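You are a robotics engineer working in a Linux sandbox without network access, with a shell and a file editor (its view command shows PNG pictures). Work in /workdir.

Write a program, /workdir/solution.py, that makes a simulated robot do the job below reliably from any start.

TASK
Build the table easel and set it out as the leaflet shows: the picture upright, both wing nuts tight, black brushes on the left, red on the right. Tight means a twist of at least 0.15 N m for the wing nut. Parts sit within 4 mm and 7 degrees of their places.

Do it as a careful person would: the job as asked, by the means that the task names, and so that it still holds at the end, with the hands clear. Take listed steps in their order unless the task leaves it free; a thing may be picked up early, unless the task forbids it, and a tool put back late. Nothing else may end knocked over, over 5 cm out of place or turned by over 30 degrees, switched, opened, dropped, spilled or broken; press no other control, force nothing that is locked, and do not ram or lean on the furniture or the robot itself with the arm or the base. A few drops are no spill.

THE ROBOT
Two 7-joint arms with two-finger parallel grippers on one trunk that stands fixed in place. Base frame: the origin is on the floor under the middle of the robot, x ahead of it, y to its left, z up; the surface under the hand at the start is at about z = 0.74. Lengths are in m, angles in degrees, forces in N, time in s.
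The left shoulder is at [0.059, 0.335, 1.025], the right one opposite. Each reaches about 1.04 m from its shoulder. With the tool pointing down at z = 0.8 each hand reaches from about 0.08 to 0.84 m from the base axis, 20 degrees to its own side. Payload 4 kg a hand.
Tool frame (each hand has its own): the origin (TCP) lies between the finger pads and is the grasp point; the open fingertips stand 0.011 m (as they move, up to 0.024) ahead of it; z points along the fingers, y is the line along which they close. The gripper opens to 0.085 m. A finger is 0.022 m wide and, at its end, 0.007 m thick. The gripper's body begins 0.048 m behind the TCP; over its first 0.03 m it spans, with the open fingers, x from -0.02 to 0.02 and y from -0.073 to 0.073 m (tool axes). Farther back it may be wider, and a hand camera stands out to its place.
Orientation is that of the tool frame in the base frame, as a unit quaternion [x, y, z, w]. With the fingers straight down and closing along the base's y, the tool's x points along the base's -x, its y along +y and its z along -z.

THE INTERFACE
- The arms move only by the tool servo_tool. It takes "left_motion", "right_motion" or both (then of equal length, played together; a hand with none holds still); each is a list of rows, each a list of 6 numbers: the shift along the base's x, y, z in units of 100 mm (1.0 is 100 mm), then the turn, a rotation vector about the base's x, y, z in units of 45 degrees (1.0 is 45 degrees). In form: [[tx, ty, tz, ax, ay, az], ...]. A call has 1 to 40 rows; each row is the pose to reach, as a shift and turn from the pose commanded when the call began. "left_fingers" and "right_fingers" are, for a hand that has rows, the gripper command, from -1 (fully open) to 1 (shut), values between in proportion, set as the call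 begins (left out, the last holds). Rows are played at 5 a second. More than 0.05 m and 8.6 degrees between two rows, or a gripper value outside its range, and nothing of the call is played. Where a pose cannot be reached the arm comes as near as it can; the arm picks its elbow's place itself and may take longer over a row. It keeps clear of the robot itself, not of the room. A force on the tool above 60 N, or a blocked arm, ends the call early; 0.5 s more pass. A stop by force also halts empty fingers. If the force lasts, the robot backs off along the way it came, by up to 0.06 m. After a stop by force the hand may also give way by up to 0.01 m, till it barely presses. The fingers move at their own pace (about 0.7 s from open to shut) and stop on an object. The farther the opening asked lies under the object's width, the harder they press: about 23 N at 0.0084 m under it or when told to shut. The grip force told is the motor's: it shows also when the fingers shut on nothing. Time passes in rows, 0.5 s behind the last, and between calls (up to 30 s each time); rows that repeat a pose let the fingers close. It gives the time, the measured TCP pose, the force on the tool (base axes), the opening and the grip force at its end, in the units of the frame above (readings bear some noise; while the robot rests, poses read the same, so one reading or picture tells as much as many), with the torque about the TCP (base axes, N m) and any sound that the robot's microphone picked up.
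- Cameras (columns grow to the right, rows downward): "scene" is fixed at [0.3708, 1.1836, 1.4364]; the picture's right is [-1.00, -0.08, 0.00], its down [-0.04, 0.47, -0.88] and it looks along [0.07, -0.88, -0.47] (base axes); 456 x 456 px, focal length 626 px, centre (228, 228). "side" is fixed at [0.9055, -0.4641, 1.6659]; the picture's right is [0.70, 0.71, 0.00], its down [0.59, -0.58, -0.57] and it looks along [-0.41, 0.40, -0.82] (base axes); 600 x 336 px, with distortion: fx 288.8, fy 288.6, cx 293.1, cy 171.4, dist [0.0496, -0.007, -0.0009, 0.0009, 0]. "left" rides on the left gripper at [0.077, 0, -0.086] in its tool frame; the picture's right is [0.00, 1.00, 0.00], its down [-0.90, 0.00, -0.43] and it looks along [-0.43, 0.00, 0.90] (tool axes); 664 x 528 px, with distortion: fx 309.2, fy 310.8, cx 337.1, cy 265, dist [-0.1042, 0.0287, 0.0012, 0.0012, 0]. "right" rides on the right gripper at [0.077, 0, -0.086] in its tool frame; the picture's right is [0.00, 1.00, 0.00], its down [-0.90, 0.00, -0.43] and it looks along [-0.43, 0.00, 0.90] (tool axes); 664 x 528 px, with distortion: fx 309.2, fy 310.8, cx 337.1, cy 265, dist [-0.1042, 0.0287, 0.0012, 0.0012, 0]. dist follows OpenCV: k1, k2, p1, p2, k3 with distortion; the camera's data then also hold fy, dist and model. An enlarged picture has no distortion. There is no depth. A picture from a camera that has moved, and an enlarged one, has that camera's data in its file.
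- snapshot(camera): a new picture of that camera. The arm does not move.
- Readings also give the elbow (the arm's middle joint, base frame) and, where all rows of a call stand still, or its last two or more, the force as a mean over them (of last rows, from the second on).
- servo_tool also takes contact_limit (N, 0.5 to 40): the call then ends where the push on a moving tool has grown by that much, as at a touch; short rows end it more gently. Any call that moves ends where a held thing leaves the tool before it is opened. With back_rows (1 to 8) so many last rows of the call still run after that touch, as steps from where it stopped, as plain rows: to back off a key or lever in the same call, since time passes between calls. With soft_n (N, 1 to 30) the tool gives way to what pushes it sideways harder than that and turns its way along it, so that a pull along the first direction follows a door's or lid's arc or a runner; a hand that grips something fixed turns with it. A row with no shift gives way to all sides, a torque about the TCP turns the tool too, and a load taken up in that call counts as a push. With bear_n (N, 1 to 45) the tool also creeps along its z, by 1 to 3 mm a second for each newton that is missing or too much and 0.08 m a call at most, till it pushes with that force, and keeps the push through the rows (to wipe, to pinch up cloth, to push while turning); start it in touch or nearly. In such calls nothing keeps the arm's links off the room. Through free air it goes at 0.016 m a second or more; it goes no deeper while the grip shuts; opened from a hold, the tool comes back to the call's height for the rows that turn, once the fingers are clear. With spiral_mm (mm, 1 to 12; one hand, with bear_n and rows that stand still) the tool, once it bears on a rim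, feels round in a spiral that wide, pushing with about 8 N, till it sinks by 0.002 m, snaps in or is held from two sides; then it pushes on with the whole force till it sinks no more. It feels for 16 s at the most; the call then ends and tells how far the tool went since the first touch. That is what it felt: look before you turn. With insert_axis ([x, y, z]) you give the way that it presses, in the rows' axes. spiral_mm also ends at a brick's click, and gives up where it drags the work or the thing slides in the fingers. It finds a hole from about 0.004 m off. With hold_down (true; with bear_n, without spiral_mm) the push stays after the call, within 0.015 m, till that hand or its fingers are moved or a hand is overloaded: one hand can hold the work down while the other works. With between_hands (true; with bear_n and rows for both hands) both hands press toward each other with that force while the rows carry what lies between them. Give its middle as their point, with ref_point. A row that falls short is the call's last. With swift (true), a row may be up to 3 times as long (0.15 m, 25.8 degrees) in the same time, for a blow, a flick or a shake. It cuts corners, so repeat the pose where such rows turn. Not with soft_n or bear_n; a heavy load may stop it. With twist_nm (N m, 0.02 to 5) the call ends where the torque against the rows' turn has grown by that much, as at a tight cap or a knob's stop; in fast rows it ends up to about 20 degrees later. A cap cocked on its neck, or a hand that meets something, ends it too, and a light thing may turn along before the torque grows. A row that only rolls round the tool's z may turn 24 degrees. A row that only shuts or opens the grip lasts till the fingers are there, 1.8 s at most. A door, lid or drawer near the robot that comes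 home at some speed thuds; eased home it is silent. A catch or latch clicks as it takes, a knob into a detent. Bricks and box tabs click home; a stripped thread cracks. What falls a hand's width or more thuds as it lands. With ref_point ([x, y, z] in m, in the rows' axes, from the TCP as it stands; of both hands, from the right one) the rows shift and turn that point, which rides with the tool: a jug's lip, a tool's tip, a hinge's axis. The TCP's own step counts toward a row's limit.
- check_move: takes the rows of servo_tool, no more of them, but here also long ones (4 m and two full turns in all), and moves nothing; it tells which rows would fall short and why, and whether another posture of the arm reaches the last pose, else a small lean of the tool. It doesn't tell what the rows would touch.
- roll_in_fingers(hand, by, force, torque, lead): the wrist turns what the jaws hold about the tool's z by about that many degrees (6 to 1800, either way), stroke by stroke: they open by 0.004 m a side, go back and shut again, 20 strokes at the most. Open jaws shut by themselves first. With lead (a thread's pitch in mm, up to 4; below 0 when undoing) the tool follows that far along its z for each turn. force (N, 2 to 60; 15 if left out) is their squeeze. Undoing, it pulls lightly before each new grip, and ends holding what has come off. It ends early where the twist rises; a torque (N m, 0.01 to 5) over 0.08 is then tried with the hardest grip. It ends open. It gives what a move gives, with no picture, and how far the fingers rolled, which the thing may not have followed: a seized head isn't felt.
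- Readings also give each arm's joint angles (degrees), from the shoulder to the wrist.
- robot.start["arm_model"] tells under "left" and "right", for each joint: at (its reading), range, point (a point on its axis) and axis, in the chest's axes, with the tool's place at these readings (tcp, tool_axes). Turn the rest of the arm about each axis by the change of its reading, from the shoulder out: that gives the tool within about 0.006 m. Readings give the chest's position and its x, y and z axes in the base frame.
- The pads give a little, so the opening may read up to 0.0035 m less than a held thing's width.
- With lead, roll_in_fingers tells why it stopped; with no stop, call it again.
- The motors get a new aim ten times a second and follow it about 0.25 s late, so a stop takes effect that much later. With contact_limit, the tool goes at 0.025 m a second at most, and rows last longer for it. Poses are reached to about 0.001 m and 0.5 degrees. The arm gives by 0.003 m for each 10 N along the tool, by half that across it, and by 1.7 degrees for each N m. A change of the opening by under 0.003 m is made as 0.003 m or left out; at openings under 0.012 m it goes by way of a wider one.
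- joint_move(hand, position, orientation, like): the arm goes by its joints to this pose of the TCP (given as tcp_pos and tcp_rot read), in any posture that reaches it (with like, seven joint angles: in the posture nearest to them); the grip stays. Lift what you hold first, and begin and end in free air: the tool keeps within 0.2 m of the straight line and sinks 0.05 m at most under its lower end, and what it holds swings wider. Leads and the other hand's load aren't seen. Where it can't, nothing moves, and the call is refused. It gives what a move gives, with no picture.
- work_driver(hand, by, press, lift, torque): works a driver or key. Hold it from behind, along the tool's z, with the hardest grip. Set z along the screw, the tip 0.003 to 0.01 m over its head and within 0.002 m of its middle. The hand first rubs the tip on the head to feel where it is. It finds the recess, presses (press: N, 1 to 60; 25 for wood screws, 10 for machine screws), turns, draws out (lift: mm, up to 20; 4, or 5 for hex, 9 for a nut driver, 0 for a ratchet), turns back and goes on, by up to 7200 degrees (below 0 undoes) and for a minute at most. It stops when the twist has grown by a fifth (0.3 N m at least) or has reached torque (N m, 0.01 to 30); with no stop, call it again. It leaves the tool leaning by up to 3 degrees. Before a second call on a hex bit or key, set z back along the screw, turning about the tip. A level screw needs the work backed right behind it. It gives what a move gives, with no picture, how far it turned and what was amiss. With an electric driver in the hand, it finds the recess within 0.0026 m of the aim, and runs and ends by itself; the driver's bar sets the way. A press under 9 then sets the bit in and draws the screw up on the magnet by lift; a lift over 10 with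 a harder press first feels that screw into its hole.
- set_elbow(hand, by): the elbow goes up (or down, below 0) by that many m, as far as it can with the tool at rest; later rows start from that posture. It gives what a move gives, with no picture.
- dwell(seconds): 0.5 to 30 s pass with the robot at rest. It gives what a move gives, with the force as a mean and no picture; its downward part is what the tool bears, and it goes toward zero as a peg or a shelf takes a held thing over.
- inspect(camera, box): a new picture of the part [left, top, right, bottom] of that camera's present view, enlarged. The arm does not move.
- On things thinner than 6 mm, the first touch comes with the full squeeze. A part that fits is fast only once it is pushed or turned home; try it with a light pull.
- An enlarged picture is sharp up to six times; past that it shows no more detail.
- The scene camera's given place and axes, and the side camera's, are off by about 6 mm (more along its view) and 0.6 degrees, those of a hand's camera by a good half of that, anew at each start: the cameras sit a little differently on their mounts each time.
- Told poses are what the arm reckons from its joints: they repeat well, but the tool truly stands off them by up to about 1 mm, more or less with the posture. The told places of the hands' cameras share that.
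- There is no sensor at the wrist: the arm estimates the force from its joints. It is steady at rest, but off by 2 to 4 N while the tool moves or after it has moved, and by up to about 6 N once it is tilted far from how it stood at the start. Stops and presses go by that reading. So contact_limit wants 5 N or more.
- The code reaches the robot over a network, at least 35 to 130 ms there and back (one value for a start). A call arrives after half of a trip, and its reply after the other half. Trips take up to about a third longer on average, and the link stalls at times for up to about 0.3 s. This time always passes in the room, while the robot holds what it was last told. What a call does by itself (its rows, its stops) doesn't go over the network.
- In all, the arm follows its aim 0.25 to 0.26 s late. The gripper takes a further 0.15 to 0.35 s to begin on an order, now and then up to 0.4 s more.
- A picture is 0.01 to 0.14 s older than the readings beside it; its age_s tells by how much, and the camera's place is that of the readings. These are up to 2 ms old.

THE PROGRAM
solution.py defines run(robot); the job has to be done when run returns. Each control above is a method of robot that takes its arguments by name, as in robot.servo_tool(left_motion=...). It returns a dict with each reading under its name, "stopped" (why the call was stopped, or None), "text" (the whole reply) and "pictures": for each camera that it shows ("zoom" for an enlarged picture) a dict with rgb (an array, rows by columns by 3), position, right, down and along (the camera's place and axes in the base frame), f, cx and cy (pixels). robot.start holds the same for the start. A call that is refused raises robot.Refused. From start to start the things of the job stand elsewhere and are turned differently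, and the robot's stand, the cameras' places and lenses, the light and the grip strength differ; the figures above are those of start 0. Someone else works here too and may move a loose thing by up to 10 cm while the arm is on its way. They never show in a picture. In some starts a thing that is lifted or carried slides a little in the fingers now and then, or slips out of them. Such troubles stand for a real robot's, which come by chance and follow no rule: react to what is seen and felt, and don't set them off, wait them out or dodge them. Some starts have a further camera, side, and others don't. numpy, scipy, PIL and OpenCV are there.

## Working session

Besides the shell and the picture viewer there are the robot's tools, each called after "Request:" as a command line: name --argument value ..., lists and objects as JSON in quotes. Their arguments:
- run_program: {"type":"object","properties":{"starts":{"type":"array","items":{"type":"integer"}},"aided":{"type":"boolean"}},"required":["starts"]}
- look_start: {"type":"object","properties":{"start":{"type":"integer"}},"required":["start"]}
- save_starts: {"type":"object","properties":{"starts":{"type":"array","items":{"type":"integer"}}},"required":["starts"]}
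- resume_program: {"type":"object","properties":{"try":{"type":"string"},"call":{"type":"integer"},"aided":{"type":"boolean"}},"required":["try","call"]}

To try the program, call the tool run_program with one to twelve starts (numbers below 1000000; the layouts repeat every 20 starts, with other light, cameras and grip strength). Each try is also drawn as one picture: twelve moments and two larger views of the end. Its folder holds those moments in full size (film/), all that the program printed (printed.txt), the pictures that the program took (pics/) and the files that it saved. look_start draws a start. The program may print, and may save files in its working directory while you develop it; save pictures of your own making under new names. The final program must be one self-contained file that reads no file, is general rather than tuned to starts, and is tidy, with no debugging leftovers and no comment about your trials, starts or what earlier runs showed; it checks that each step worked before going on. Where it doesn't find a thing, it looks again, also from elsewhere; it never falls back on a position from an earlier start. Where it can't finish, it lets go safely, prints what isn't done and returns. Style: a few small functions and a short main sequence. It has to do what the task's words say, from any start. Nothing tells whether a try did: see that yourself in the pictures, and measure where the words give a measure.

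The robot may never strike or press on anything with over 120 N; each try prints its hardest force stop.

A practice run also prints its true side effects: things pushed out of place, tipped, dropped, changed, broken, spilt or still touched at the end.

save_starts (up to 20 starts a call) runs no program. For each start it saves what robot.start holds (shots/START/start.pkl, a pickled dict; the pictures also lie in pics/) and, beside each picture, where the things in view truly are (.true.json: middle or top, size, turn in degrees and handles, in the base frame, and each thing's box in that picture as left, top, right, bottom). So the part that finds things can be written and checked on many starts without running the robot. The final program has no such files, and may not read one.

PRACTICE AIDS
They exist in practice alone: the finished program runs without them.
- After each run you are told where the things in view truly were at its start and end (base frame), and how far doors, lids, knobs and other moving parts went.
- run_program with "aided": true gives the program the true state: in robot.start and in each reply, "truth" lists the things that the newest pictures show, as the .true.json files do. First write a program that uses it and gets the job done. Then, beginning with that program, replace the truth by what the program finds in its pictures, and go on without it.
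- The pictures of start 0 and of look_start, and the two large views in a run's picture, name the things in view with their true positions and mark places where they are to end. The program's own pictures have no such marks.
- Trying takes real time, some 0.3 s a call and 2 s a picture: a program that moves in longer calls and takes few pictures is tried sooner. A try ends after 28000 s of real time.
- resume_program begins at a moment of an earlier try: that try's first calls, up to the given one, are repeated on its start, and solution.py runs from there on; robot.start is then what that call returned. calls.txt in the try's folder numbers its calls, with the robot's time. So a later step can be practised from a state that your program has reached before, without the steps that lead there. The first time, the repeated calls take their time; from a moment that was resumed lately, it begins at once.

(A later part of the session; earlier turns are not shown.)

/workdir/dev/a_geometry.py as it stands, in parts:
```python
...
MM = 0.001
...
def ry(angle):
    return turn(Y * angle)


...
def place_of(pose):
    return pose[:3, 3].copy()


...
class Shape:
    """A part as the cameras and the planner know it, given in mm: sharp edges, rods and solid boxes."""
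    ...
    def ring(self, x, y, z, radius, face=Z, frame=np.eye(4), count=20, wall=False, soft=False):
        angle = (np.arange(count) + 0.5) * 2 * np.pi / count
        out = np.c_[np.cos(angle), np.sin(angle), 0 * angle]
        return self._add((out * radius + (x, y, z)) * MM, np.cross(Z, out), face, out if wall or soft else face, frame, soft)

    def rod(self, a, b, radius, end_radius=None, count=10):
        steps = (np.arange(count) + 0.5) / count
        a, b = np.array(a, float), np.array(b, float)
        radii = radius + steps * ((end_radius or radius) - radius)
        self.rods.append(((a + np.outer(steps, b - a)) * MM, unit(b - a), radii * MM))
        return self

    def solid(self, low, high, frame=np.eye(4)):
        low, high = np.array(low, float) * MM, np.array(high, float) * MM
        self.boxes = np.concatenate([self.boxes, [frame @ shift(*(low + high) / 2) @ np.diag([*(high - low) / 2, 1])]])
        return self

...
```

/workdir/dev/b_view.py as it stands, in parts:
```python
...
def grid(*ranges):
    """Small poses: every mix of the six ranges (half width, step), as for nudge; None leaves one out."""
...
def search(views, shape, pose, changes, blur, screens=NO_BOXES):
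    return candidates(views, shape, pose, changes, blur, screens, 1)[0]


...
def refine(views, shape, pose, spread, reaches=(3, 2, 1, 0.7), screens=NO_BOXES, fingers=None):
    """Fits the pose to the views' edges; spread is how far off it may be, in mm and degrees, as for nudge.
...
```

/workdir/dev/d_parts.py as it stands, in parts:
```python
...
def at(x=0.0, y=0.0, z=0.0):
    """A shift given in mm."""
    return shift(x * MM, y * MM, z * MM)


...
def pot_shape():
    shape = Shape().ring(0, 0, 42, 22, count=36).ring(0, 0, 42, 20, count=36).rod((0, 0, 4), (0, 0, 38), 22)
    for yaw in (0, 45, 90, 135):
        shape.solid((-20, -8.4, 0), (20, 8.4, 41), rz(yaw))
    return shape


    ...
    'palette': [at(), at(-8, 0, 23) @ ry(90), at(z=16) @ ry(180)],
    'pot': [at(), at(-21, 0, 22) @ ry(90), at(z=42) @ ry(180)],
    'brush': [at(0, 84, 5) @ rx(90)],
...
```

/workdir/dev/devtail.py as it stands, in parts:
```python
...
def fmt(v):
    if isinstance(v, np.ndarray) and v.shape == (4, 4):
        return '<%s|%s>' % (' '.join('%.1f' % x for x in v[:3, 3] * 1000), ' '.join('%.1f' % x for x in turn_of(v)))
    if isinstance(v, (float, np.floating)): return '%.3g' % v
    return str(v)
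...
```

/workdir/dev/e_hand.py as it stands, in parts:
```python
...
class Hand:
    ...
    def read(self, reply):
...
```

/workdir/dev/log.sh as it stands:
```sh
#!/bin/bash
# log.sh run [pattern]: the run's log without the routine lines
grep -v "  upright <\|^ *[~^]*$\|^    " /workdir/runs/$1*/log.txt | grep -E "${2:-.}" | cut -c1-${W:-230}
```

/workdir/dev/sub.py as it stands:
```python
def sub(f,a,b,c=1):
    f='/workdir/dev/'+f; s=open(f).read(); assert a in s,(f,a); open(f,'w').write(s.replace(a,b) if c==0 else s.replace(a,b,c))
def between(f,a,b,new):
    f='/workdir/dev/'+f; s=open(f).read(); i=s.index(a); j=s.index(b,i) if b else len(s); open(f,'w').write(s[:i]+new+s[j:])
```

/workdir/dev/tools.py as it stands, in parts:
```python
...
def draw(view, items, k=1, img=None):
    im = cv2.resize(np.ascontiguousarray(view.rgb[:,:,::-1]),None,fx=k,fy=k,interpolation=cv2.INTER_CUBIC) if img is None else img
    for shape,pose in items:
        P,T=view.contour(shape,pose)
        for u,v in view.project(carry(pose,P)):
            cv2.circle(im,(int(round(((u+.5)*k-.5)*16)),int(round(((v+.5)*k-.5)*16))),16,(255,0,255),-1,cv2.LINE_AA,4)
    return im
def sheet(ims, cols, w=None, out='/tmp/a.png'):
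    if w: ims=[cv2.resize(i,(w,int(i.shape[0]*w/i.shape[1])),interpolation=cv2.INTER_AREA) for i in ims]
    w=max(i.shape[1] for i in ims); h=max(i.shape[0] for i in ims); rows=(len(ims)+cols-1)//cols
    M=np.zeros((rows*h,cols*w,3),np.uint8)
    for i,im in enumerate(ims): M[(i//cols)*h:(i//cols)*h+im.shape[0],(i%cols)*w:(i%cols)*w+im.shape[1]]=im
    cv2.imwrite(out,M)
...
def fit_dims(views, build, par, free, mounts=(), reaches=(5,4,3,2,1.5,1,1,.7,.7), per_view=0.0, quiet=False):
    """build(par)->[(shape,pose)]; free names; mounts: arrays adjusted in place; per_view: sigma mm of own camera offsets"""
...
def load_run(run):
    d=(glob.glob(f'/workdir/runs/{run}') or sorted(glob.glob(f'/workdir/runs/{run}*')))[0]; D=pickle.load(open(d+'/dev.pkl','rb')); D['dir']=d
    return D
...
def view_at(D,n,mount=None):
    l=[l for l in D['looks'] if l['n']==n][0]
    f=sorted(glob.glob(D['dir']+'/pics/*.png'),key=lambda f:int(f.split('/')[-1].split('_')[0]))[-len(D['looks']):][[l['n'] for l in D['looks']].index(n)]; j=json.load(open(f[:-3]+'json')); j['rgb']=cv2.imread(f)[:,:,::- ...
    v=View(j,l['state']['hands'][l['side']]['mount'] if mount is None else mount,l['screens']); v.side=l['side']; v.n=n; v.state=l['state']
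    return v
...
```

```bash
cd /workdir && ls runs/029_start31 | head -20; ls runs/029_start31/film; ls runs/ | tail -20; W=200 dev/log.sh 029_start31 | awk -F'[][ ]' '$2>=851 && $2<=1040' | cut -c1-200 | head -120
```

```text
calls.txt
dev.pkl
film
film.png
log.txt
pics
printed.txt
solution.py
00_0s.png
01_50s.png
02_125s.png
03_204s.png
04_328s.png
05_503s.png
06_766s.png
07_945s.png
08_1165s.png
09_1439s.png
10_1878s.png
11_2240s.png
023_start0
023_start12
023_start5
024_start5
025_start5
026_start5
027_start5
028_start5
029_start20
029_start21
029_start22
029_start23
029_start24
029_start25
029_start26
029_start27
029_start28
029_start29
029_start30
029_start31
[851 1379s]   group base 14 inf <0.3 -0.3 0.2|-0.3 -0.0 -0.1> 0.85
[851 1379s]   group upright 12 inf <0.0 0.1 -0.1|-0.0 0.1 0.0> 0.867
[851 1379s] seated palette <-0.1 0.1 0.2|0.6 0.4 0.4> 0.896
[851 1379s] === checkpoint done palette
[851 1379s]   rectangle <662.0 -124.0 740.0|0.0 0.0 0.0> 0.605
[851 1379s]   rectangle <724.0 -430.0 740.0|0.0 0.0 0.0> 0.585
[851 1379s]   rectangle <636.0 -124.0 740.0|0.0 0.0 0.0> 0.205
[851 1379s]   rectangle <680.0 -142.0 740.0|0.0 0.0 45.0> 0.2
[869 1419s] recognise pot <662.0 -124.0 740.0|0.0 0.0 0.0> <672.1 -121.6 782.0|-167.4 22.0 -18.4> 0.571 0.545 [0.56 0.56 0.56 0.33 0.35 0.5  0.56 0.57 0.54]
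[884 1447s] recognise pot <724.0 -430.0 740.0|0.0 0.0 0.0> <727.7 -430.3 782.0|-0.0 179.5 -3.5> 0.925 0.428 [0.6  0.6  0.6  0.31 0.35 0.45 0.93 0.93 0.93]
[884 1447s] plan pot inf 0
[884 1447s]     later pot inf 0
[884 1447s]     later pot inf 0
[884 1447s]     later pot inf 0
[884 1447s]     later pot inf 0
[884 1447s]     later pot inf 0
[884 1447s]     later pot inf 0
[884 1447s]     later pot inf 0
[884 1447s]     later pot inf 0
[884 1447s]     later pot inf 0
[884 1447s]     later pot inf 0
[884 1447s]     later pot inf 0
[884 1447s]     later pot inf 0
[884 1447s]     later pot inf 0
[884 1447s]     later pot inf 0
[884 1447s]     later pot inf 0
[884 1447s]     later pot inf 0
[884 1447s]     later pot inf 0
[884 1447s]     later pot inf 0
[884 1447s]     later pot inf 0
[884 1447s]     later pot inf 0
[884 1447s]     later pot inf 0
[884 1447s]     later pot inf 0
[884 1447s]     later pot inf 0
[884 1447s]     later pot inf 0
[884 1447s]     later pot inf 0
[884 1447s]     later pot inf 0
[884 1447s]     later pot inf 0
[884 1447s]     later pot inf 0
[884 1447s]     later pot inf 0
[884 1447s]     later pot inf 0
[884 1447s]     later pot inf 0
[884 1447s]     later pot inf 0
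[884 1447s]     later pot inf 0
[884 1447s]     later pot inf 0
[884 1447s]     later pot inf 0
[884 1447s]     later pot inf 0
[884 1447s]     later pot inf 0
[884 1447s]     later pot inf 0
[884 1447s]     later pot inf 0
[884 1447s]     later pot inf 0
[884 1447s]     later pot inf 0
[884 1447s]     later pot inf 0
[884 1447s]     later pot inf 0
[884 1447s]     later pot inf 0
[884 1447s]     later pot inf 0
[884 1447s]     later pot inf 0
[884 1447s]     later pot inf 0
[884 1447s]     later pot inf 0
[884 1447s]     later pot inf 0
[884 1447s]     later pot inf 0
[884 1447s]     later pot inf 0
[884 1447s]     later pot inf 0
[884 1447s]     later pot inf 0
[884 1447s]     later pot inf 0
[884 1447s]     later pot inf 0
[884 1447s]     later pot inf 0
[884 1447s]     later pot inf 0
[884 1447s]     later pot inf 0
[884 1447s]     later pot inf 0
[884 1447s]     later pot inf 0
[884 1447s]     later pot inf 0
[884 1447s]     later pot inf 0
[884 1447s]     later pot inf 0
[884 1447s]     later pot inf 0
[884 1447s]     later pot inf 0
[884 1447s]     later pot inf 0
[884 1447s]     later pot inf 0
[884 1447s]     later pot inf 0
[884 1447s]     later pot inf 0
[884 1447s]     later pot inf 0
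[884 1447s]     later pot inf 0
[884 1447s]     later pot inf 0
[884 1447s]     later pot inf 0
[884 1447s]     later pot inf 0
[884 1447s] plan pot 15.9 101 right <3.1 -0.0 14.2|22.8 0.0 -178.6> <366.1 -268.2 788.2|-166.3 68.9 0.0>
[893 1494s]   group pot 1 inf <0.0 0.0 0.0|0.0 0.0 0.0> 0
[893 1494s] TROUBLE pot the pot is not where it was
[893 1494s] === checkpoint trouble
[896 1497s]   group pot 1 inf <0.0 0.0 0.0|0.0 0.0 0.0> 0
[901 1506s] recognise pot <727.9 -431.1 740.0|0.0 0.0 0.0> <722.5 -429.9 737.0|1.7 1.5 90.0> 0.5 0.661 [0.5  0.5  0.5  0.35 0.21 0.27 0.5  0.49 0.5 ]
[909 1514s]   rectangle <724.0 -430.0 740.0|0.0 0.0 0.0> 0.659
[909 1514s]   rectangle <698.0 -430.0 740.0|0.0 0.0 0.0> 0.194
[909 1514s]   rectangle <724.0 -456.0 740.0|0.0 0.0 0.0> 0.174
[909 1514s]   rectangle <670.0 -132.0 740.0|0.0 0.0 0.0> 0.154
[914 1524s] recognise pot <724.0 -430.0 740.0|0.0 0.0 0.0> <730.7 -435.0 782.0|-68.5 165.5 -3.5> 0.7 0 [0.56 0.56 0.56 0.47 0.5  0.29 0.7  0.7  0.7 ]
[924 1542s] recognise pot <698.0 -430.0 740.0|0.0 0.0 0.0> <718.2 -423.3 737.0|12.5 1.0 -0.0> 0.268 0.421 [0.24 0.25 0.24 0.15 0.23 0.23 0.27 0.15 0.24]
[929 1551s] recognise pot <724.0 -456.0 740.0|0.0 0.0 0.0> <722.6 -431.3 740.1|2.4 0.7 45.0> 0.375 0.671 [0.38 0.38 0.38 0.06 0.2  0.1  0.3  0.3  0.3 ]
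[943 1579s] recognise pot <670.0 -132.0 740.0|0.0 0.0 0.0> <668.0 -139.5 771.8|-66.2 102.5 42.5> 0.575 0.317 [0.53 0.55 0.56 0.57 0.42 0.45 0.4  0.52 0.37]
[956 1596s]   rectangle <720.0 -430.0 740.0|0.0 0.0 0.0> 0.582
[956 1596s]   rectangle <702.0 -448.0 740.0|0.0 0.0 45.0> 0.196
[956 1596s]   rectangle <620.0 -728.0 740.0|0.0 0.0 0.0> 0.189
[956 1596s]   rectangle <700.0 -410.0 740.0|0.0 0.0 45.0> 0.189
[966 1614s] recognise pot <720.0 -430.0 740.0|0.0 0.0 0.0> <733.6 -430.2 782.0|89.6 -155.2 0.7> 0.65 0 [0.55 0.55 0.55 0.45 0.4  0.3  0.65 0.65 0.65]
[976 1632s] recognise pot <702.0 -448.0 740.0|0.0 0.0 45.0> <720.0 -460.6 762.5|-77.5 82.0 61.9> 0.3 0.414 [0.19 0.18 0.2  0.26 0.3  0.15 0.11 0.14 0.19]
[986 1650s] recognise pot <620.0 -728.0 740.0|0.0 0.0 0.0> <612.5 -738.7 750.9|-0.0 90.9 0.0> 0.85 0.000809 [0.28 0.27 0.28 0.85 0.52 0.65 0.6  0.6  0.6 ]
[991 1661s] recognise pot <700.0 -410.0 740.0|0.0 0.0 45.0> <707.0 -420.0 736.1|-24.4 8.8 -163.1> 0.174 0.403 [0.17 0.17 0.17 0.14 0.04 0.11 0.07 0.07 0.07]
[999 1669s]   rectangle <722.0 -430.0 740.0|0.0 0.0 0.0> 0.476
[999 1669s]   rectangle <704.0 -448.0 740.0|0.0 0.0 45.0> 0.235
[999 1669s]   rectangle <696.0 -424.0 740.0|0.0 0.0 0.0> 0.179
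[999 1669s]   rectangle <728.0 -456.0 740.0|0.0 0.0 0.0> 0.151
[1009 1688s] recognise pot <704.0 -448.0 740.0|0.0 0.0 45.0> <710.6 -433.9 782.0|99.8 130.0 17.4> 0.475 0.397 [0.12 0.13 0.13 0.12 0.17 0.16 0.45 0.4  0.47]
[1014 1697s] recognise pot <728.0 -456.0 740.0|0.0 0.0 0.0> <723.9 -428.2 738.3|3.1 -11.7 149.6> 0.305 0.623 [0.29 0.31 0.28 0.15 0.12 0.23 0.28 0.28 0.23]
[1022 1705s]   rectangle <666.0 -128.0 740.0|0.0 0.0 0.0> 0.396
[1022 1705s]   rectangle <650.0 -148.0 740.0|0.0 0.0 45.0> 0.136
[1022 1705s]   rectangle <798.0 -402.0 740.0|0.0 0.0 0.0> 0.116
[1022 1705s]   rectangle <666.0 -102.0 740.0|0.0 0.0 0.0> 0.112
[1032 1736s] recognise pot <666.0 -128.0 740.0|0.0 0.0 0.0> <677.5 -120.8 782.0|141.3 -81.6 -18.0> 0.675 0.551 [0.59 0.59 0.59 0.5  0.62 0.28 0.6  0.68 0.62]
[1032 1736s] plan pot inf 0
[1032 1736s]     later pot 12.2 14 left <-11.8 -0.0 29.2|-142.8 0.0 -109.6> <0.0 0.0 0.0|0.0 0.0 30.0>
```

```bash
cd /workdir && cat dev/tools.py | head -70; ls runs/029_start31/pics | sed -n '/^8[5-9]/p' | head -30
```

```text
import sys, pickle, glob, os
for f in sorted(glob.glob('/workdir/dev/[a-z]_*.py')):
    exec(compile(open(f).read(),f,'exec'))
exec(open('/workdir/dev/devtail.py').read())
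np.set_printoptions(precision=2, suppress=True, linewidth=200)
def draw(view, items, k=1, img=None):
    im = cv2.resize(np.ascontiguousarray(view.rgb[:,:,::-1]),None,fx=k,fy=k,interpolation=cv2.INTER_CUBIC) if img is None else img
    for shape,pose in items:
        P,T=view.contour(shape,pose)
        for u,v in view.project(carry(pose,P)):
            cv2.circle(im,(int(round(((u+.5)*k-.5)*16)),int(round(((v+.5)*k-.5)*16))),16,(255,0,255),-1,cv2.LINE_AA,4)
    return im
def sheet(ims, cols, w=None, out='/tmp/a.png'):
    if w: ims=[cv2.resize(i,(w,int(i.shape[0]*w/i.shape[1])),interpolation=cv2.INTER_AREA) for i in ims]
    w=max(i.shape[1] for i in ims); h=max(i.shape[0] for i in ims); rows=(len(ims)+cols-1)//cols
    M=np.zeros((rows*h,cols*w,3),np.uint8)
    for i,im in enumerate(ims): M[(i//cols)*h:(i//cols)*h+im.shape[0],(i%cols)*w:(i%cols)*w+im.shape[1]]=im
    cv2.imwrite(out,M)
def ortho(view, frame, xr, yr, res):
    xs=np.arange(xr[1],xr[0],-res); ys=np.arange(yr[1],yr[0],-res)
    G=np.stack(np.meshgrid(xs,ys,indexing='ij'),-1); G=np.concatenate([G,np.zeros_like(G[...,:1])],-1)*MM
    im=np.ascontiguousarray(view.sample(view.rgb,view.project(carry(frame,G)))[:,:,::-1])
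    for x in np.arange(np.ceil(xr[0]/20)*20,xr[1],20):
        r=min(im.shape[0]-1,int((xr[1]-x)/res)); im[r,::4]=(255,255,0); cv2.putText(im,f'{x:.0f}',(0,r),0,.35,(255,0,0))
    for y in np.arange(np.ceil(yr[0]/20)*20,yr[1],20):
        c=min(im.shape[1]-1,int((yr[1]-y)/res)); im[::4,c]=(255,255,0); cv2.putText(im,f'{y:.0f}',(c,10),0,.35,(255,0,0))
    return im
def fit_dims(views, build, par, free, mounts=(), reaches=(5,4,3,2,1.5,1,1,.7,.7), per_view=0.0, quiet=False):
    """build(par)->[(shape,pose)]; free names; mounts: arrays adjusted in place; per_view: sigma mm of own camera offsets"""
    par=dict(par); base=[v.mount for v in views]; own=np.zeros((len(views),6))
    m0=[m.copy() for m in mounts]
    def setx(x):
        p=dict(par); p.update(zip(free,x[:len(free)])); k=len(free)
        for m in mounts: m[:]=x[k:k+6]; k+=6
        for i,v in enumerate(views): v.mount=base[i]+(x[k+6*i:k+6*i+6] if per_view else 0)
        return p
    x=np.r_[[par[k] for k in free],*mounts,own.ravel() if per_view else []]
    w0=np.r_[[1/20]*len(free),*[[1/4]*3+[1/.5]*3]*len(mounts),([1/per_view]*3+[1/(per_view*.15)]*3)*len(views) if per_view else []]
    x0=x.copy()
    for reach in reaches:
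        items=build(setx(x)); M=[]
        for vi,v in enumerate(views):
            for ii,(s,T) in enumerate(items):
                P,D=v.contour(s,T,np.concatenate([NO_BOXES]+[T2@s2.boxes for jj,(s2,T2) in enumerate(items) if jj!=ii])); A=s.contour(carry(inv(T),place_of(v.pose)))[0]; idx=np.array([np.abs(A-p_).sum(1).argmin() for p_ in P],int)
                if len(P)==0: continue
                px,n,sc=v.trace(T,P,D); off,st=v.find_edges(px,n,np.maximum(reach*sc,2))
                ok=st>0.05
                M.append((vi,ii,idx[ok],(px+n*off[:,None])[ok],n[ok],sc[ok]))
        def res(x,items=None,only=None,r0=None):
            p=setx(x); items=items or build(p); out=[]
            for j,(vi,ii,idx,q,n,sc) in enumerate(M):
                if only is not None and vi!=only: out.append(r0[j]); continue
                s,T=items[ii]; v=views[vi]
                P=s.contour(carry(inv(T),place_of(v.pose)))[0][idx]
                out.append(((v.project(carry(T,P))-q)*n).sum(1)/sc)
            return out
        R0=res(x); r=np.concatenate(R0); nf=len(free); nm=nf+6*len(mounts)
        J=np.stack([(np.concatenate(res(x+1e-3*np.eye(len(x))[k],None if k<nf else items,(k-nm)//6 if k>=nm else None,R0))-r)/1e-3 for k in range(len(x))],1)
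        d=np.zeros(len(x))
        for it in range(12):
            e=r+J@d; c=max(reach*(0.6 if it<4 else .25),.2); w=1/(1+(e/c)**2)**2/0.3**2
            d=np.linalg.solve(J.T@(J*w[:,None])+np.diag(w0**2),-J.T@(w*r)-w0**2*(x-x0))
        x=x+d
    p=setx(x); e=r+J@d
    if not quiet:
        print('n',len(e),'inl',np.mean(abs(e)<.3).round(2),'med',np.median(abs(e)).round(3)); print({k:round(float(p[k]),2) for k in free}); print(*mounts)
    fit_dims.own=x[nm:].reshape(-1,6)
    for i,v in enumerate(views): v.mount=base[i]
    return p
def tool_of(rd,s):
856_zoom.json
856_zoom.png
862_zoom.json
862_zoom.png
868_zoom.json
868_zoom.png
874_zoom.json
874_zoom.png
891_zoom.json
891_zoom.png
896_zoom.json
896_zoom.png
899_zoom.json
899_zoom.png
```

```bash
cd /workdir && tail -22 dev/tools.py; python3 - <<'E'
exec(open('/workdir/dev/tools.py').read())
D=load_run('029_start31')
print([l['n'] for l in D['looks'] if 851<l['n']<1040])
E
```

```text
                if a&b: continue
                P=np.linspace(c[a],c[a|b],8)
                if carry(inv(view.pose),P)[:,2].min()<0.01: continue
                cv2.polylines(im,[((view.project(P)+.5)*k).astype(np.int32)],False,col,1,cv2.LINE_AA)
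    return im
import types
def load_run(run):
    d=(glob.glob(f'/workdir/runs/{run}') or sorted(glob.glob(f'/workdir/runs/{run}*')))[0]; D=pickle.load(open(d+'/dev.pkl','rb')); D['dir']=d
    return D
def bench_at(D,st):
    b=Bench(types.SimpleNamespace(start=D['start'])); restore(b,st)
    for s,h in b.hands.items():
        h.opening=st['hands'][s]['opening']; h.joints=st['hands'][s]['joints']; h.told=h.pose@inv(h.bias)
    return b
def view_at(D,n,mount=None):
    l=[l for l in D['looks'] if l['n']==n][0]
    f=sorted(glob.glob(D['dir']+'/pics/*.png'),key=lambda f:int(f.split('/')[-1].split('_')[0]))[-len(D['looks']):][[l['n'] for l in D['looks']].index(n)]; j=json.load(open(f[:-3]+'json')); j['rgb']=cv2.imread(f)[:,:,::-1]
    v=View(j,l['state']['hands'][l['side']]['mount'] if mount is None else mount,l['screens']); v.side=l['side']; v.n=n; v.state=l['state']
    return v
def views_of(D):
    st=D['states'][max(D['states'])] if D['states'] else D['looks'][-1]['state']
    return [view_at(D,l['n'],st['hands'][l['side']]['mount']) for l in D['looks']]
[860, 869, 876, 884, 893, 896, 899, 901, 904, 905, 907, 909, 912, 914, 917, 924, 927, 929, 936, 943, 951, 952, 954, 956, 959, 966, 969, 976, 979, 986, 989, 991, 994, 995, 997, 999, 1002, 1009, 1012, 1014, 1017, 1018, 1020, 1022, 1030, 1032]
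```

```bash
cd /workdir && python3 dev/show.py 029_start31 4 300 all 860p 869p 876p 884p 893p 896p 899p 901p 912p 914p 1030p 1032p
```

```text
(no output)
```

View /tmp/a.png

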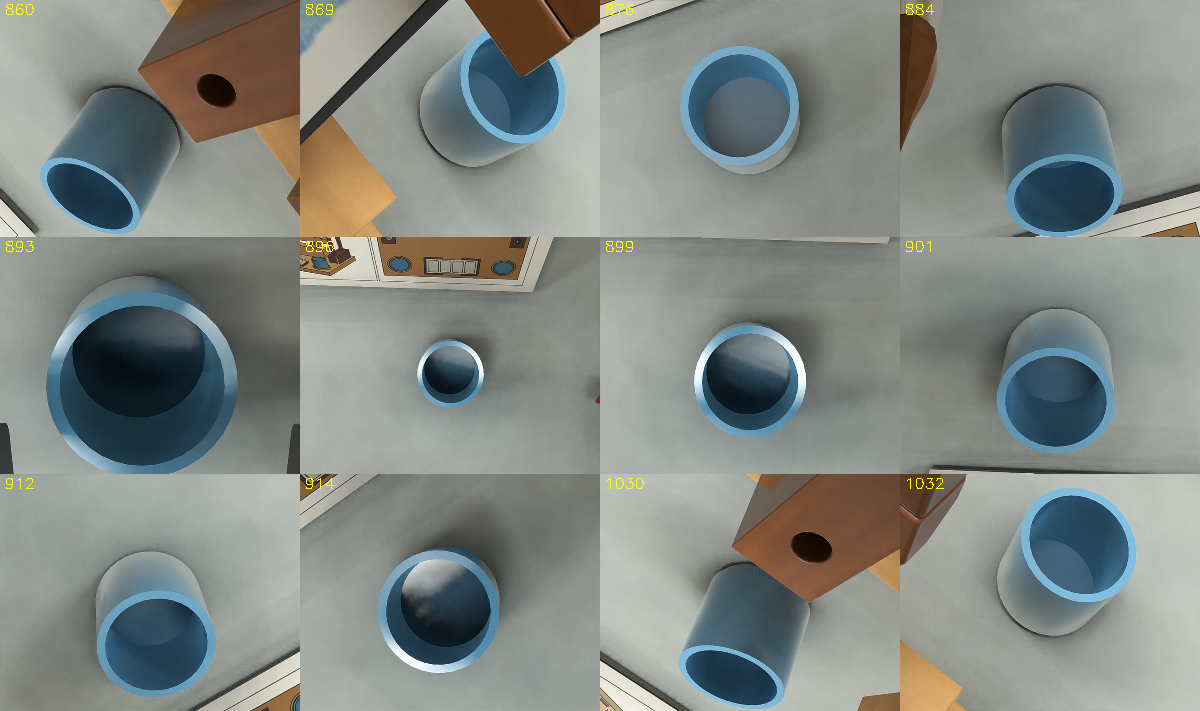

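```bash
cd /workdir && sed -n 95,243p dev/a_geometry.py
```

```text
def around(pose, radius):
    return carry(pose, radius * np.r_[np.eye(3), -np.eye(3)])


def unit(vectors):
    vectors = np.asarray(vectors, float)
    return vectors / np.maximum(np.linalg.norm(vectors, axis=-1, keepdims=True), 1e-12)


def wrap(angle):
    return (angle + 180.0) % 360.0 - 180.0


class Shape:
    """A part as the cameras and the planner know it, given in mm: sharp edges, rods and solid boxes."""

    def __init__(self, pitch=4.0):
        self.pitch = pitch
        self.edges = np.zeros((0, 4, 3))    # point, tangent, and the normals of the two faces that meet there
        self.soft = np.zeros(0, bool)       # rounded edges, which show only as an outline
        self.rods = []
        self.boxes = NO_BOXES

    def edge(self, a, b, face, other=None, frame=np.eye(4), count=None):
        a, b = np.array(a, float), np.array(b, float)
        count = count or int(np.clip(np.linalg.norm(b - a) / self.pitch, 3, 24))
        points = (a + np.outer((np.arange(count) + 1) / (count + 1), b - a)) * MM
        return self._add(points, unit(b - a), face, face if other is None else other, frame)

    def outline(self, corners, face=Z, frame=np.eye(4), count=None):
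        for a, b in zip(corners, list(corners[1:]) + [corners[0]]):
            self.edge(a, b, face, frame=frame, count=count)
        return self

    def square(self, x, y, z, side, frame=np.eye(4)):
        h = side / 2
        corners = [(x - h, y - h, z), (x + h, y - h, z), (x + h, y + h, z), (x - h, y + h, z)]
        return self.outline(corners, frame=frame, count=7)

    def ring(self, x, y, z, radius, face=Z, frame=np.eye(4), count=20, wall=False, soft=False):
        angle = (np.arange(count) + 0.5) * 2 * np.pi / count
        out = np.c_[np.cos(angle), np.sin(angle), 0 * angle]
        return self._add((out * radius + (x, y, z)) * MM, np.cross(Z, out), face, out if wall or soft else face, frame, soft)

    def rod(self, a, b, radius, end_radius=None, count=10):
        steps = (np.arange(count) + 0.5) / count
        a, b = np.array(a, float), np.array(b, float)
        radii = radius + steps * ((end_radius or radius) - radius)
        self.rods.append(((a + np.outer(steps, b - a)) * MM, unit(b - a), radii * MM))
        return self

    def solid(self, low, high, frame=np.eye(4)):
        low, high = np.array(low, float) * MM, np.array(high, float) * MM
        self.boxes = np.concatenate([self.boxes, [frame @ shift(*(low + high) / 2) @ np.diag([*(high - low) / 2, 1])]])
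        return self

    def block(self, low, high, frame=np.eye(4), foot=False):
        """A solid box with its edges; those of its underside only with foot."""
        ends = np.array([low, high], float)
        for along in range(3):
            i, j = (along + 1) % 3, (along + 2) % 3
            for side_i, side_j in ((0, 0), (0, 1), (1, 0), (1, 1)):
                a = ends[0].copy()
                a[i], a[j] = ends[side_i, i], ends[side_j, j]
                b = a.copy()
                b[along] = ends[1, along]
                if foot or b[2] > ends[0, 2]:
                    faces = np.eye(3)[i] * (2 * side_i - 1), np.eye(3)[j] * (2 * side_j - 1)
                    self.edge(a, b, *faces, frame=frame)
        return self.solid(low, high, frame)

    def include(self, other, frame):
        """Takes in another shape that stands at that pose."""
        self._add(*other.edges.transpose(1, 0, 2), frame, other.soft)
        self.rods += [(carry(frame, middles), frame[:3, :3] @ axis, radii) for middles, axis, radii in other.rods]
        self.boxes = np.concatenate([self.boxes, frame @ other.boxes])
        return self

    def within(self, radius):
        """Leaves out the edges and rods that are farther than that from the origin."""
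        near = np.linalg.norm(self.edges[:, 0], axis=1) < radius
        self.edges, self.soft = self.edges[near], self.soft[near]
        self.rods = [rod for rod in self.rods if np.linalg.norm(rod[0], axis=1).min() < radius]
        return self

    def _add(self, points, tangent, face, other, frame, soft=False):
        rows = np.stack([np.broadcast_to(v, points.shape) for v in (points, tangent, face, other)], 1)
        rows = rows @ frame[:3, :3].T
        rows[:, 0] += frame[:3, 3]
        self.edges = np.concatenate([self.edges, rows])
        self.soft = np.concatenate([self.soft, np.broadcast_to(soft, len(rows))])
        return self

    def contour(self, eye):
        """Points and tangents of the edges and rod outlines, and which of them face an eye at that place."""
        points, tangents = [self.edges[:, 0]], [self.edges[:, 1]]
        sight = unit(eye - points[0])
        faces = np.einsum('ij,ikj->ik', sight, self.edges[:, 2:]) > 0.08
        facing = [faces.any(axis=1) & ~(self.soft & faces.all(axis=1))]
        for middles, axis, radii in self.rods:
            sight = eye - middles
            sight -= np.outer(sight @ axis, axis)
            sine = np.minimum(radii / np.maximum(np.linalg.norm(sight, axis=1), 1e-9), 1)[:, None]
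            for side in (-1, 1):
                out = unit(sight) * sine + side * np.cross(axis, unit(sight)) * np.sqrt(1 - sine ** 2)
                points.append(middles + out * radii[:, None])
                tangents.append(np.broadcast_to(axis, middles.shape))
                facing.append(sine[:, 0] < 0.5)
        return np.concatenate(points), np.concatenate(tangents), np.concatenate(facing)


def corners_of(boxes):
    cube = np.array([(x, y, z, 1) for x in (-1, 1) for y in (-1, 1) for z in (-1, 1)])
    return np.einsum('mij,nj->mni', boxes[:, :3], cube).reshape(-1, 3)


def hidden(eye, points, boxes):
    """Which of the points lie behind one of the boxes, seen from the eye."""
    local = inv(boxes)
    start = (local[:, :3, :3] @ eye + local[:, :3, 3])[:, :, None]
    way = local[:, :3, :3] @ (points - eye).T
    way[np.abs(way) < 1e-9] = 1e-9
    half = 1 - 0.3 * MM / np.linalg.norm(boxes[:, :3, :3], axis=1)[:, :, None]
    middle, width = -start / way, half / np.abs(way)
    enter, leave = (middle - width).max(axis=1), (middle + width).min(axis=1)
    return ((enter < leave) & (enter > 0) & (enter < 0.995)).any(axis=0)


def clearance(some, others, enough=0.03):
    """The least gap between two sets of boxes, below 0 where they overlap, and no more than enough."""
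    reach = [np.abs(boxes[:, :3, :3]).sum(axis=2) for boxes in (some, others)]
    between = others[None, :, :3, 3] - some[:, None, :3, 3]
    i, j = np.nonzero((np.abs(between) < reach[0][:, None] + reach[1][None] + enough).all(axis=2))
    a, b = some[i, :3, :3].transpose(0, 2, 1), others[j, :3, :3].transpose(0, 2, 1)
    axes = unit(np.concatenate([a, b, np.cross(a[:, :, None], b[:, None]).reshape(-1, 9, 3) + 1e-11], axis=1))
    widths = np.abs(axes @ np.concatenate([a, b], axis=1).transpose(0, 2, 1)).sum(axis=2)
    return (np.abs(np.einsum('nkj,nj->nk', axes, between[i, j])) - widths).max(axis=1).min(initial=enough)


def distance_to(boxes, points):
    """How far each point lies from the nearest of the boxes."""
    nearest = np.full(len(points), np.inf)
    for box in boxes:
        half = np.linalg.norm(box[:3, :3], axis=0)
        outside = np.maximum(np.abs((points - box[:3, 3]) @ (box[:3, :3] / half)) - half, 0)
        nearest = np.minimum(nearest, np.linalg.norm(outside, axis=1))
    return nearest
```

```bash
cd /workdir && python3 - <<'E'
exec(open('/workdir/dev/tools.py').read())
D=load_run('029_start31')
V=[view_at(D,n) for n in (876,884,901,912,914,899)]
def build(p):
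    s=Shape().ring(0,0,p['h'],p['ro'],count=36).ring(0,0,p['h'],p['ri'],count=36).rod((0,0,4),(0,0,38),p['rb'],p['ro']).ring(0,0,0.5,p['rb'],face=-Z,wall=True,count=36).solid((-14,-14,0),(14,14,41))
    return [(s,at(p['x'],p['y'],740))]
p=fit_dims(V,build,dict(x=727.7,y=-430.3,h=42,ro=22,ri=18.7,rb=22),['x','y','h','ro','ri','rb'],per_view=1.5)
print(fit_dims.own)
sheet([draw(v,build(p)) for v in V],3,400)
E
```

```text
n 393 inl 0.87 med 0.013
{'x': 725.67, 'y': -430.3, 'h': 39.99, 'ro': 19.18, 'ri': 19.18, 'rb': 22.4}

[[-0.12  0.84  0.31 -0.08 -0.01 -0.  ]
 [-0.04 -0.28  0.12 -0.02  0.02  0.03]
 [-0.28  1.26 -0.03 -0.05 -0.01  0.01]
 [ 0.75  0.99 -0.23 -0.04  0.05 -0.  ]
 [-0.29  0.23  0.74 -0.03 -0.02 -0.  ]
 [ 0.9   1.04 -0.14 -0.1   0.09  0.01]]
```

View /tmp/a.png

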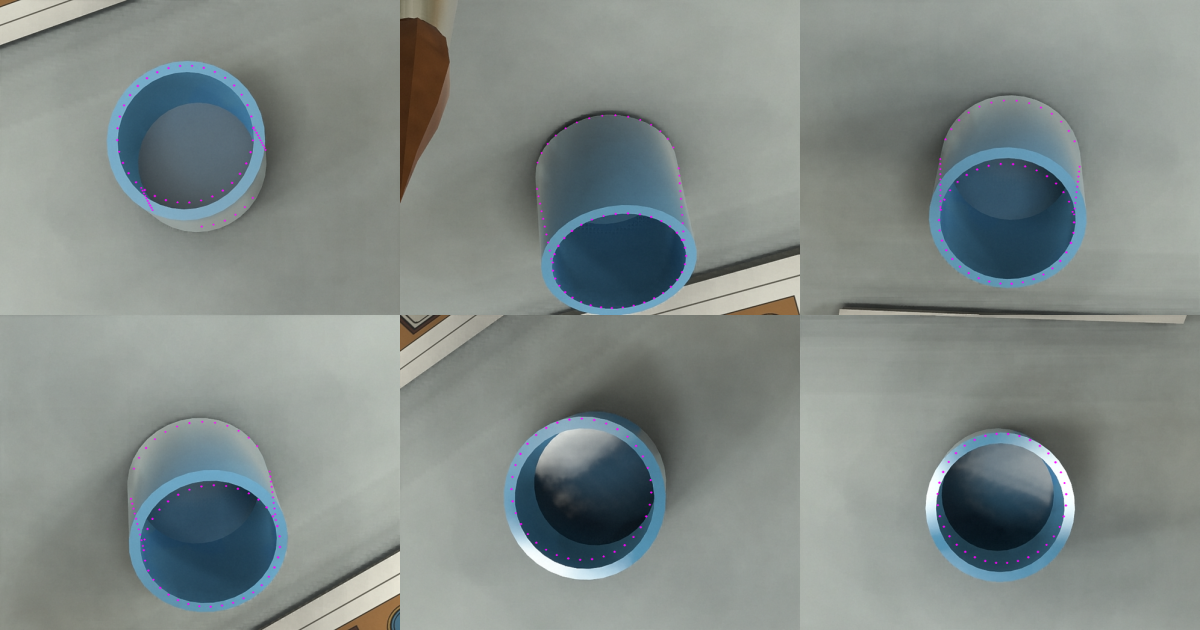

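```bash
cd /workdir && python3 - <<'E'
exec(open('/workdir/dev/tools.py').read())
D=load_run('029_start31')
V=[view_at(D,n) for n in (876,884,901,912,914,899)]
def build(p):
    s=Shape().ring(0,0,p['h'],p['ro'],count=36).ring(0,0,p['h'],p['ri'],count=36).rod((0,0,4),(0,0,38),p['rb'],p['ro']).ring(0,0,0.5,p['rb'],face=-Z,wall=True,count=36)
    return [(s,at(p['x'],p['y'],740))]
# per-view fits of the two rings
for v in V:
    s=build(dict(h=42,ro=22,ri=19,rb=22,x=0,y=0))[0][0].solid((-14,-14,0),(14,14,41))
    g,sc=search([v],s,at(727,-430,740),grid((10,1),(10,1),(8,2)),1)
    pose,sup=refine([v],s,g,(3,3,5,.01,.01,.01),(1.5,1,.7,.7)); print(v.n,fmt(pose),sup, place_of(v.pose))
    v.mount=v.mount.copy(); v.mount[:3]+=(place_of(at(727,-430,740))-place_of(pose))@v.pose[:3,:3]/MM
p=fit_dims(V,build,dict(x=727,y=-430,h=42,ro=22,ri=19,rb=22),['x','y','h','ro','ri','rb'],per_view=1.5,reaches=(1.2,1,1,.7,.7,.7))
print(fit_dims.own)
sheet([draw(v,build(p)) for v in V],3,400)
E
```

```text
876 <723.5 -429.9 739.9|0.0 -0.0 -0.0> 1.0 [ 0.67 -0.44  1.03]
884 <723.4 -429.9 740.5|-0.0 0.0 -0.0> 0.9807692307692307 [ 0.54 -0.39  0.96]
901 <723.5 -430.0 738.9|0.0 0.0 -0.0> 0.9150943396226415 [ 0.61 -0.43  1.  ]
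912 <723.5 -430.1 739.1|0.0 -0.0 -0.0> 0.9523809523809523 [ 0.61 -0.38  1.  ]
914 <723.2 -429.8 739.6|0.0 0.0 -0.0> 1.0 [ 0.74 -0.47  1.03]
899 <723.3 -429.8 740.8|0.0 0.0 0.0> 1.0 [ 0.75 -0.42  1.03]
n 557 inl 0.99 med 0.012
{'x': 727.38, 'y': -430.07, 'h': 40.12, 'ro': 22.22, 'ri': 19.1, 'rb': 22.25}

[[-0.03 -0.32  0.06 -0.06  0.03  0.01]
 [-0.27 -0.84 -0.73  0.04  0.02  0.04]
 [-0.04 -0.51  0.74  0.03  0.    0.01]
 [ 0.08 -0.45  0.41  0.04 -0.02 -0.02]
 [ 0.01 -0.4   0.06  0.05 -0.   -0.  ]
 [ 0.   -0.28 -1.03  0.04  0.    0.  ]]
```

View /tmp/a.png

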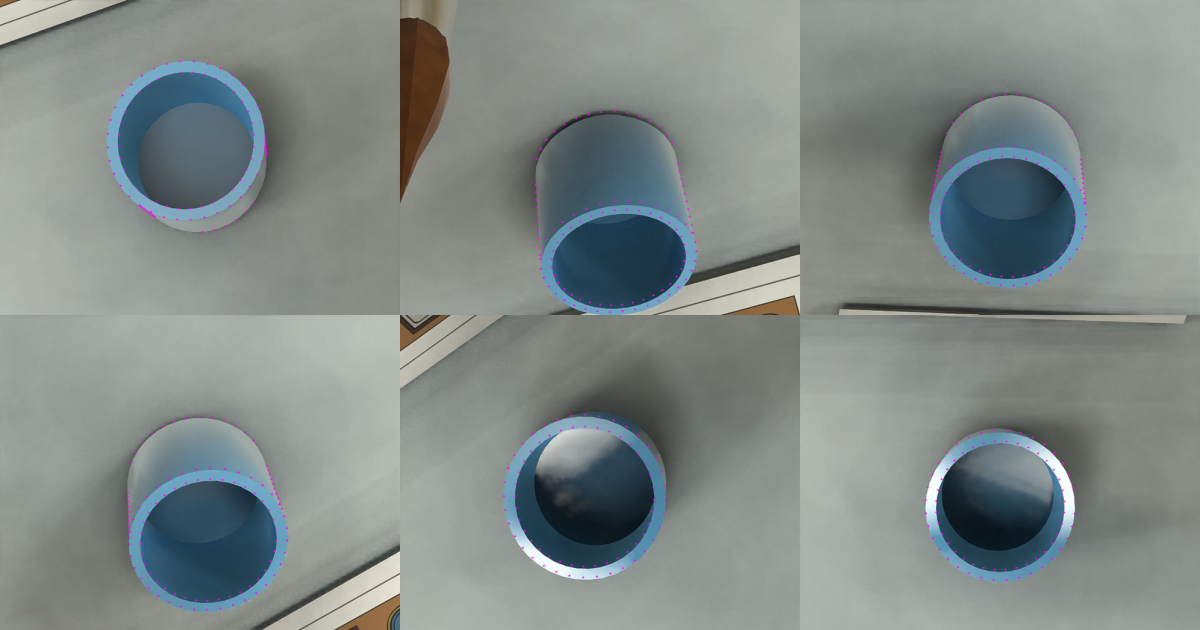

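```bash
cd /workdir && python3 - <<'E'
exec(open('/workdir/dev/sub.py').read())
sub('dev/d_parts.py',"""    shape = Shape().ring(0, 0, 42, 22, count=36).ring(0, 0, 42, 20, count=36).rod((0, 0, 4), (0, 0, 38), 22)
""","""    shape = Shape().ring(0, 0, 42, 22, count=36, wall=True).ring(0, 0, 42, 19, count=36).rod((0, 0, 4), (0, 0, 38), 22)
    shape.ring(0, 0, 0.3, 22, face=-Z, count=24, wall=True)
""")
sub('dev/d_parts.py',"'pot': [at(), at(-21, 0, 22) @ ry(90), at(z=42) @ ry(180)]","'pot': [at(), at(-21, 0, 22) @ ry(90)]")
E
cat > dev/seg.sh <<'E'
#!/bin/bash
# seg.sh run from to [pattern to drop]
cat /workdir/runs/$1*/log.txt | awk -F'[][ ]' -v a=$2 -v b=$3 '$2>=a && $2<=b' | grep -v "    later\|  upright <\|  rectangle" | grep -Ev "${4:-XXXX}" | sed 's/ [0-9]*s\]/]/; s/  */ /g' | cut -c1-${W:-170}
E
chmod +x dev/seg.sh; dev/seg.sh 029_start31 271 342 "group|TOUCH"
```

```text
[271] === checkpoint hover ledge
[272] held ledge <-0.7 0.2 0.2|0.1 0.0 0.1> 0.963
[272] off <0.5 -0.4 181.6|-0.1 0.3 -0.1>
[274] held ledge <-0.8 0.1 0.1|-0.0 0.0 0.2> 0.938
[274] off <0.2 -0.3 154.8|-0.0 0.1 -0.0>
[276] held ledge <-0.8 0.1 0.1|0.0 0.0 0.2> 0.925
[276] off <0.6 -3.0 149.9|0.0 0.2 0.4>
[278] held ledge <-0.8 0.1 0.1|0.1 0.0 0.1> 0.938
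[278] off <0.5 0.8 155.0|0.1 0.1 0.0>
[280] held ledge <-0.8 0.1 0.1|0.1 0.0 0.1> 0.925
[280] off <0.1 0.4 151.6|0.1 0.1 -0.0>
[282] feed 147 stop [-0. -0.6 -0.21] <-0.5 -0.8 146.9|-0.5 -0.4 -0.2>
[283] feed 147 stop [ 1.05 0.26 -1.52] <-0.2 -0.5 146.8|-0.3 0.2 0.1>
[286] feed 147 stop [0.12 0.69 0.13] <0.1 -0.1 147.1|-0.6 -0.0 0.0>
[287] feed 147 stop [ 0.69 1.17 -0.46] <0.1 -0.4 146.5|-0.1 -0.1 -0.1>
[290] feed 147 stop [ 0.2 1.2 -0.56] <0.3 -0.6 146.7|-0.2 -0.4 -0.0>
[291] feed 147 stop [-0.89 -0.64 0.12] <-0.1 0.5 146.7|-0.2 0.0 0.1>
[293] held ledge <-0.7 0.2 0.1|0.1 0.0 0.1> 0.956
[293] off <1.6 1.7 151.8|0.7 0.2 0.1>
[295] held ledge <-0.8 0.1 0.1|0.0 0.0 0.1> 0.938
[295] off <0.4 -0.0 153.9|0.4 0.1 0.1>
[297] held ledge <-0.7 0.1 0.1|0.0 0.0 0.2> 0.938
[297] off <0.7 0.0 150.8|0.4 0.1 -0.0>
[299] feed 143 None [-0.17 -0.41 0.67] <0.5 -0.3 142.7|-0.4 -0.0 0.0>
[300] feed 132 stop [-0.25 2.01 0.48] <0.8 0.2 131.8|-0.4 -0.0 0.0>
[301] feed 132 stop [ 1.33 0.92 -0.63] <0.1 -0.4 131.5|-0.0 -0.2 0.3>
[302] TROUBLE ledge the ledge stuck on its way
[302] === checkpoint trouble
[304] held ledge <-0.0 0.1 0.3|0.4 -6.0 0.1> 0.972
[304] SLID
[304] plan ledge 0.267 1 left <-0.2 86.4 26.4|108.8 109.2 -31.0> <0.0 0.0 0.0|0.0 0.0 0.0>
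[306] held ledge <-0.0 0.0 0.0|0.0 -0.0 0.0> 0.976
[308] === checkpoint hover ledge
[309] held ledge <-0.2 0.0 0.1|-0.0 0.0 0.0> 0.953
[309] off <0.5 -0.1 181.4|0.2 0.1 -0.1>
[311] held ledge <-0.0 0.0 0.0|0.0 0.0 0.0> 0.965
[311] off <0.0 0.4 154.5|0.2 0.1 -0.1>
[313] held ledge <-0.0 0.0 0.1|-0.0 0.0 0.0> 0.971
[313] off <-0.3 -1.3 151.2|0.3 0.1 -0.2>
[315] held ledge <-0.0 0.0 0.1|0.0 0.0 0.0> 0.971
[315] off <0.2 -0.1 155.3|-0.1 -0.0 0.2>
[317] held ledge <-0.1 0.0 0.1|-0.0 0.0 0.0> 0.971
[317] off <0.5 -0.9 151.3|-0.1 -0.1 0.2>
[319] feed 148 stop [ 0.22 -0.21 -0.16] <0.3 -0.3 147.6|-0.4 -0.3 0.4>
[320] feed 147 stop [-0.16 -0.59 0.06] <-1.1 -0.6 147.4|-0.2 0.1 -0.5>
[323] feed 147 stop [2.17 0.14 0.45] <1.1 0.8 147.4|-0.0 0.0 0.2>
[324] feed 147 stop [ 1.26 0.23 -0.56] <0.0 -0.2 147.3|0.1 -0.3 -0.1>
[327] feed 147 stop [ 2.72 0.63 -0.56] <-1.1 -0.1 147.0|0.3 0.2 -0.0>
[328] feed 148 stop [ 1.95 0.28 -0.41] <-0.2 -0.5 147.5|-0.1 -0.1 -0.1>
[330] held ledge <-0.2 0.0 0.2|-0.0 0.0 -0.0> 0.976
[330] off <0.8 1.2 151.2|0.3 0.3 0.1>
[332] held ledge <-0.0 0.0 0.0|0.0 0.0 0.0> 0.971
[332] off <0.2 1.0 153.4|0.2 0.3 0.0>
[334] held ledge <-0.2 0.0 0.1|-0.0 0.1 0.0> 0.953
[334] off <1.1 0.4 151.7|0.3 0.2 0.2>
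[336] feed 141 None [ 1.43 0.43 -0.82] <0.8 -0.0 141.0|-0.0 0.2 0.1>
[338] feed 3.52 None [ 1.34 0.47 -1.86] <-0.0 0.1 3.5|-0.0 0.2 0.1>
[339] feed -0.0228 stop [ 1.28 -0.2 0.67] <0.6 0.1 -0.0|-0.1 0.1 0.1>
[342] seated ledge <-0.1 -0.8 -0.2|-0.1 1.1 -0.0> 0.934
[342] === checkpoint done ledge
[342] plan picture 0.469 3 left <0.0 -0.0 109.3|127.3 127.3 -0.0> <-0.1 0.0 0.9|0.0 -9.0 0.0>Traceback (most recent call last):
  File "<stdin>", line 2, in <module>
  File "<string>", line 2, in sub
FileNotFoundError: [Errno 2] No such file or directory: '/workdir/dev/dev/d_parts.py'
```

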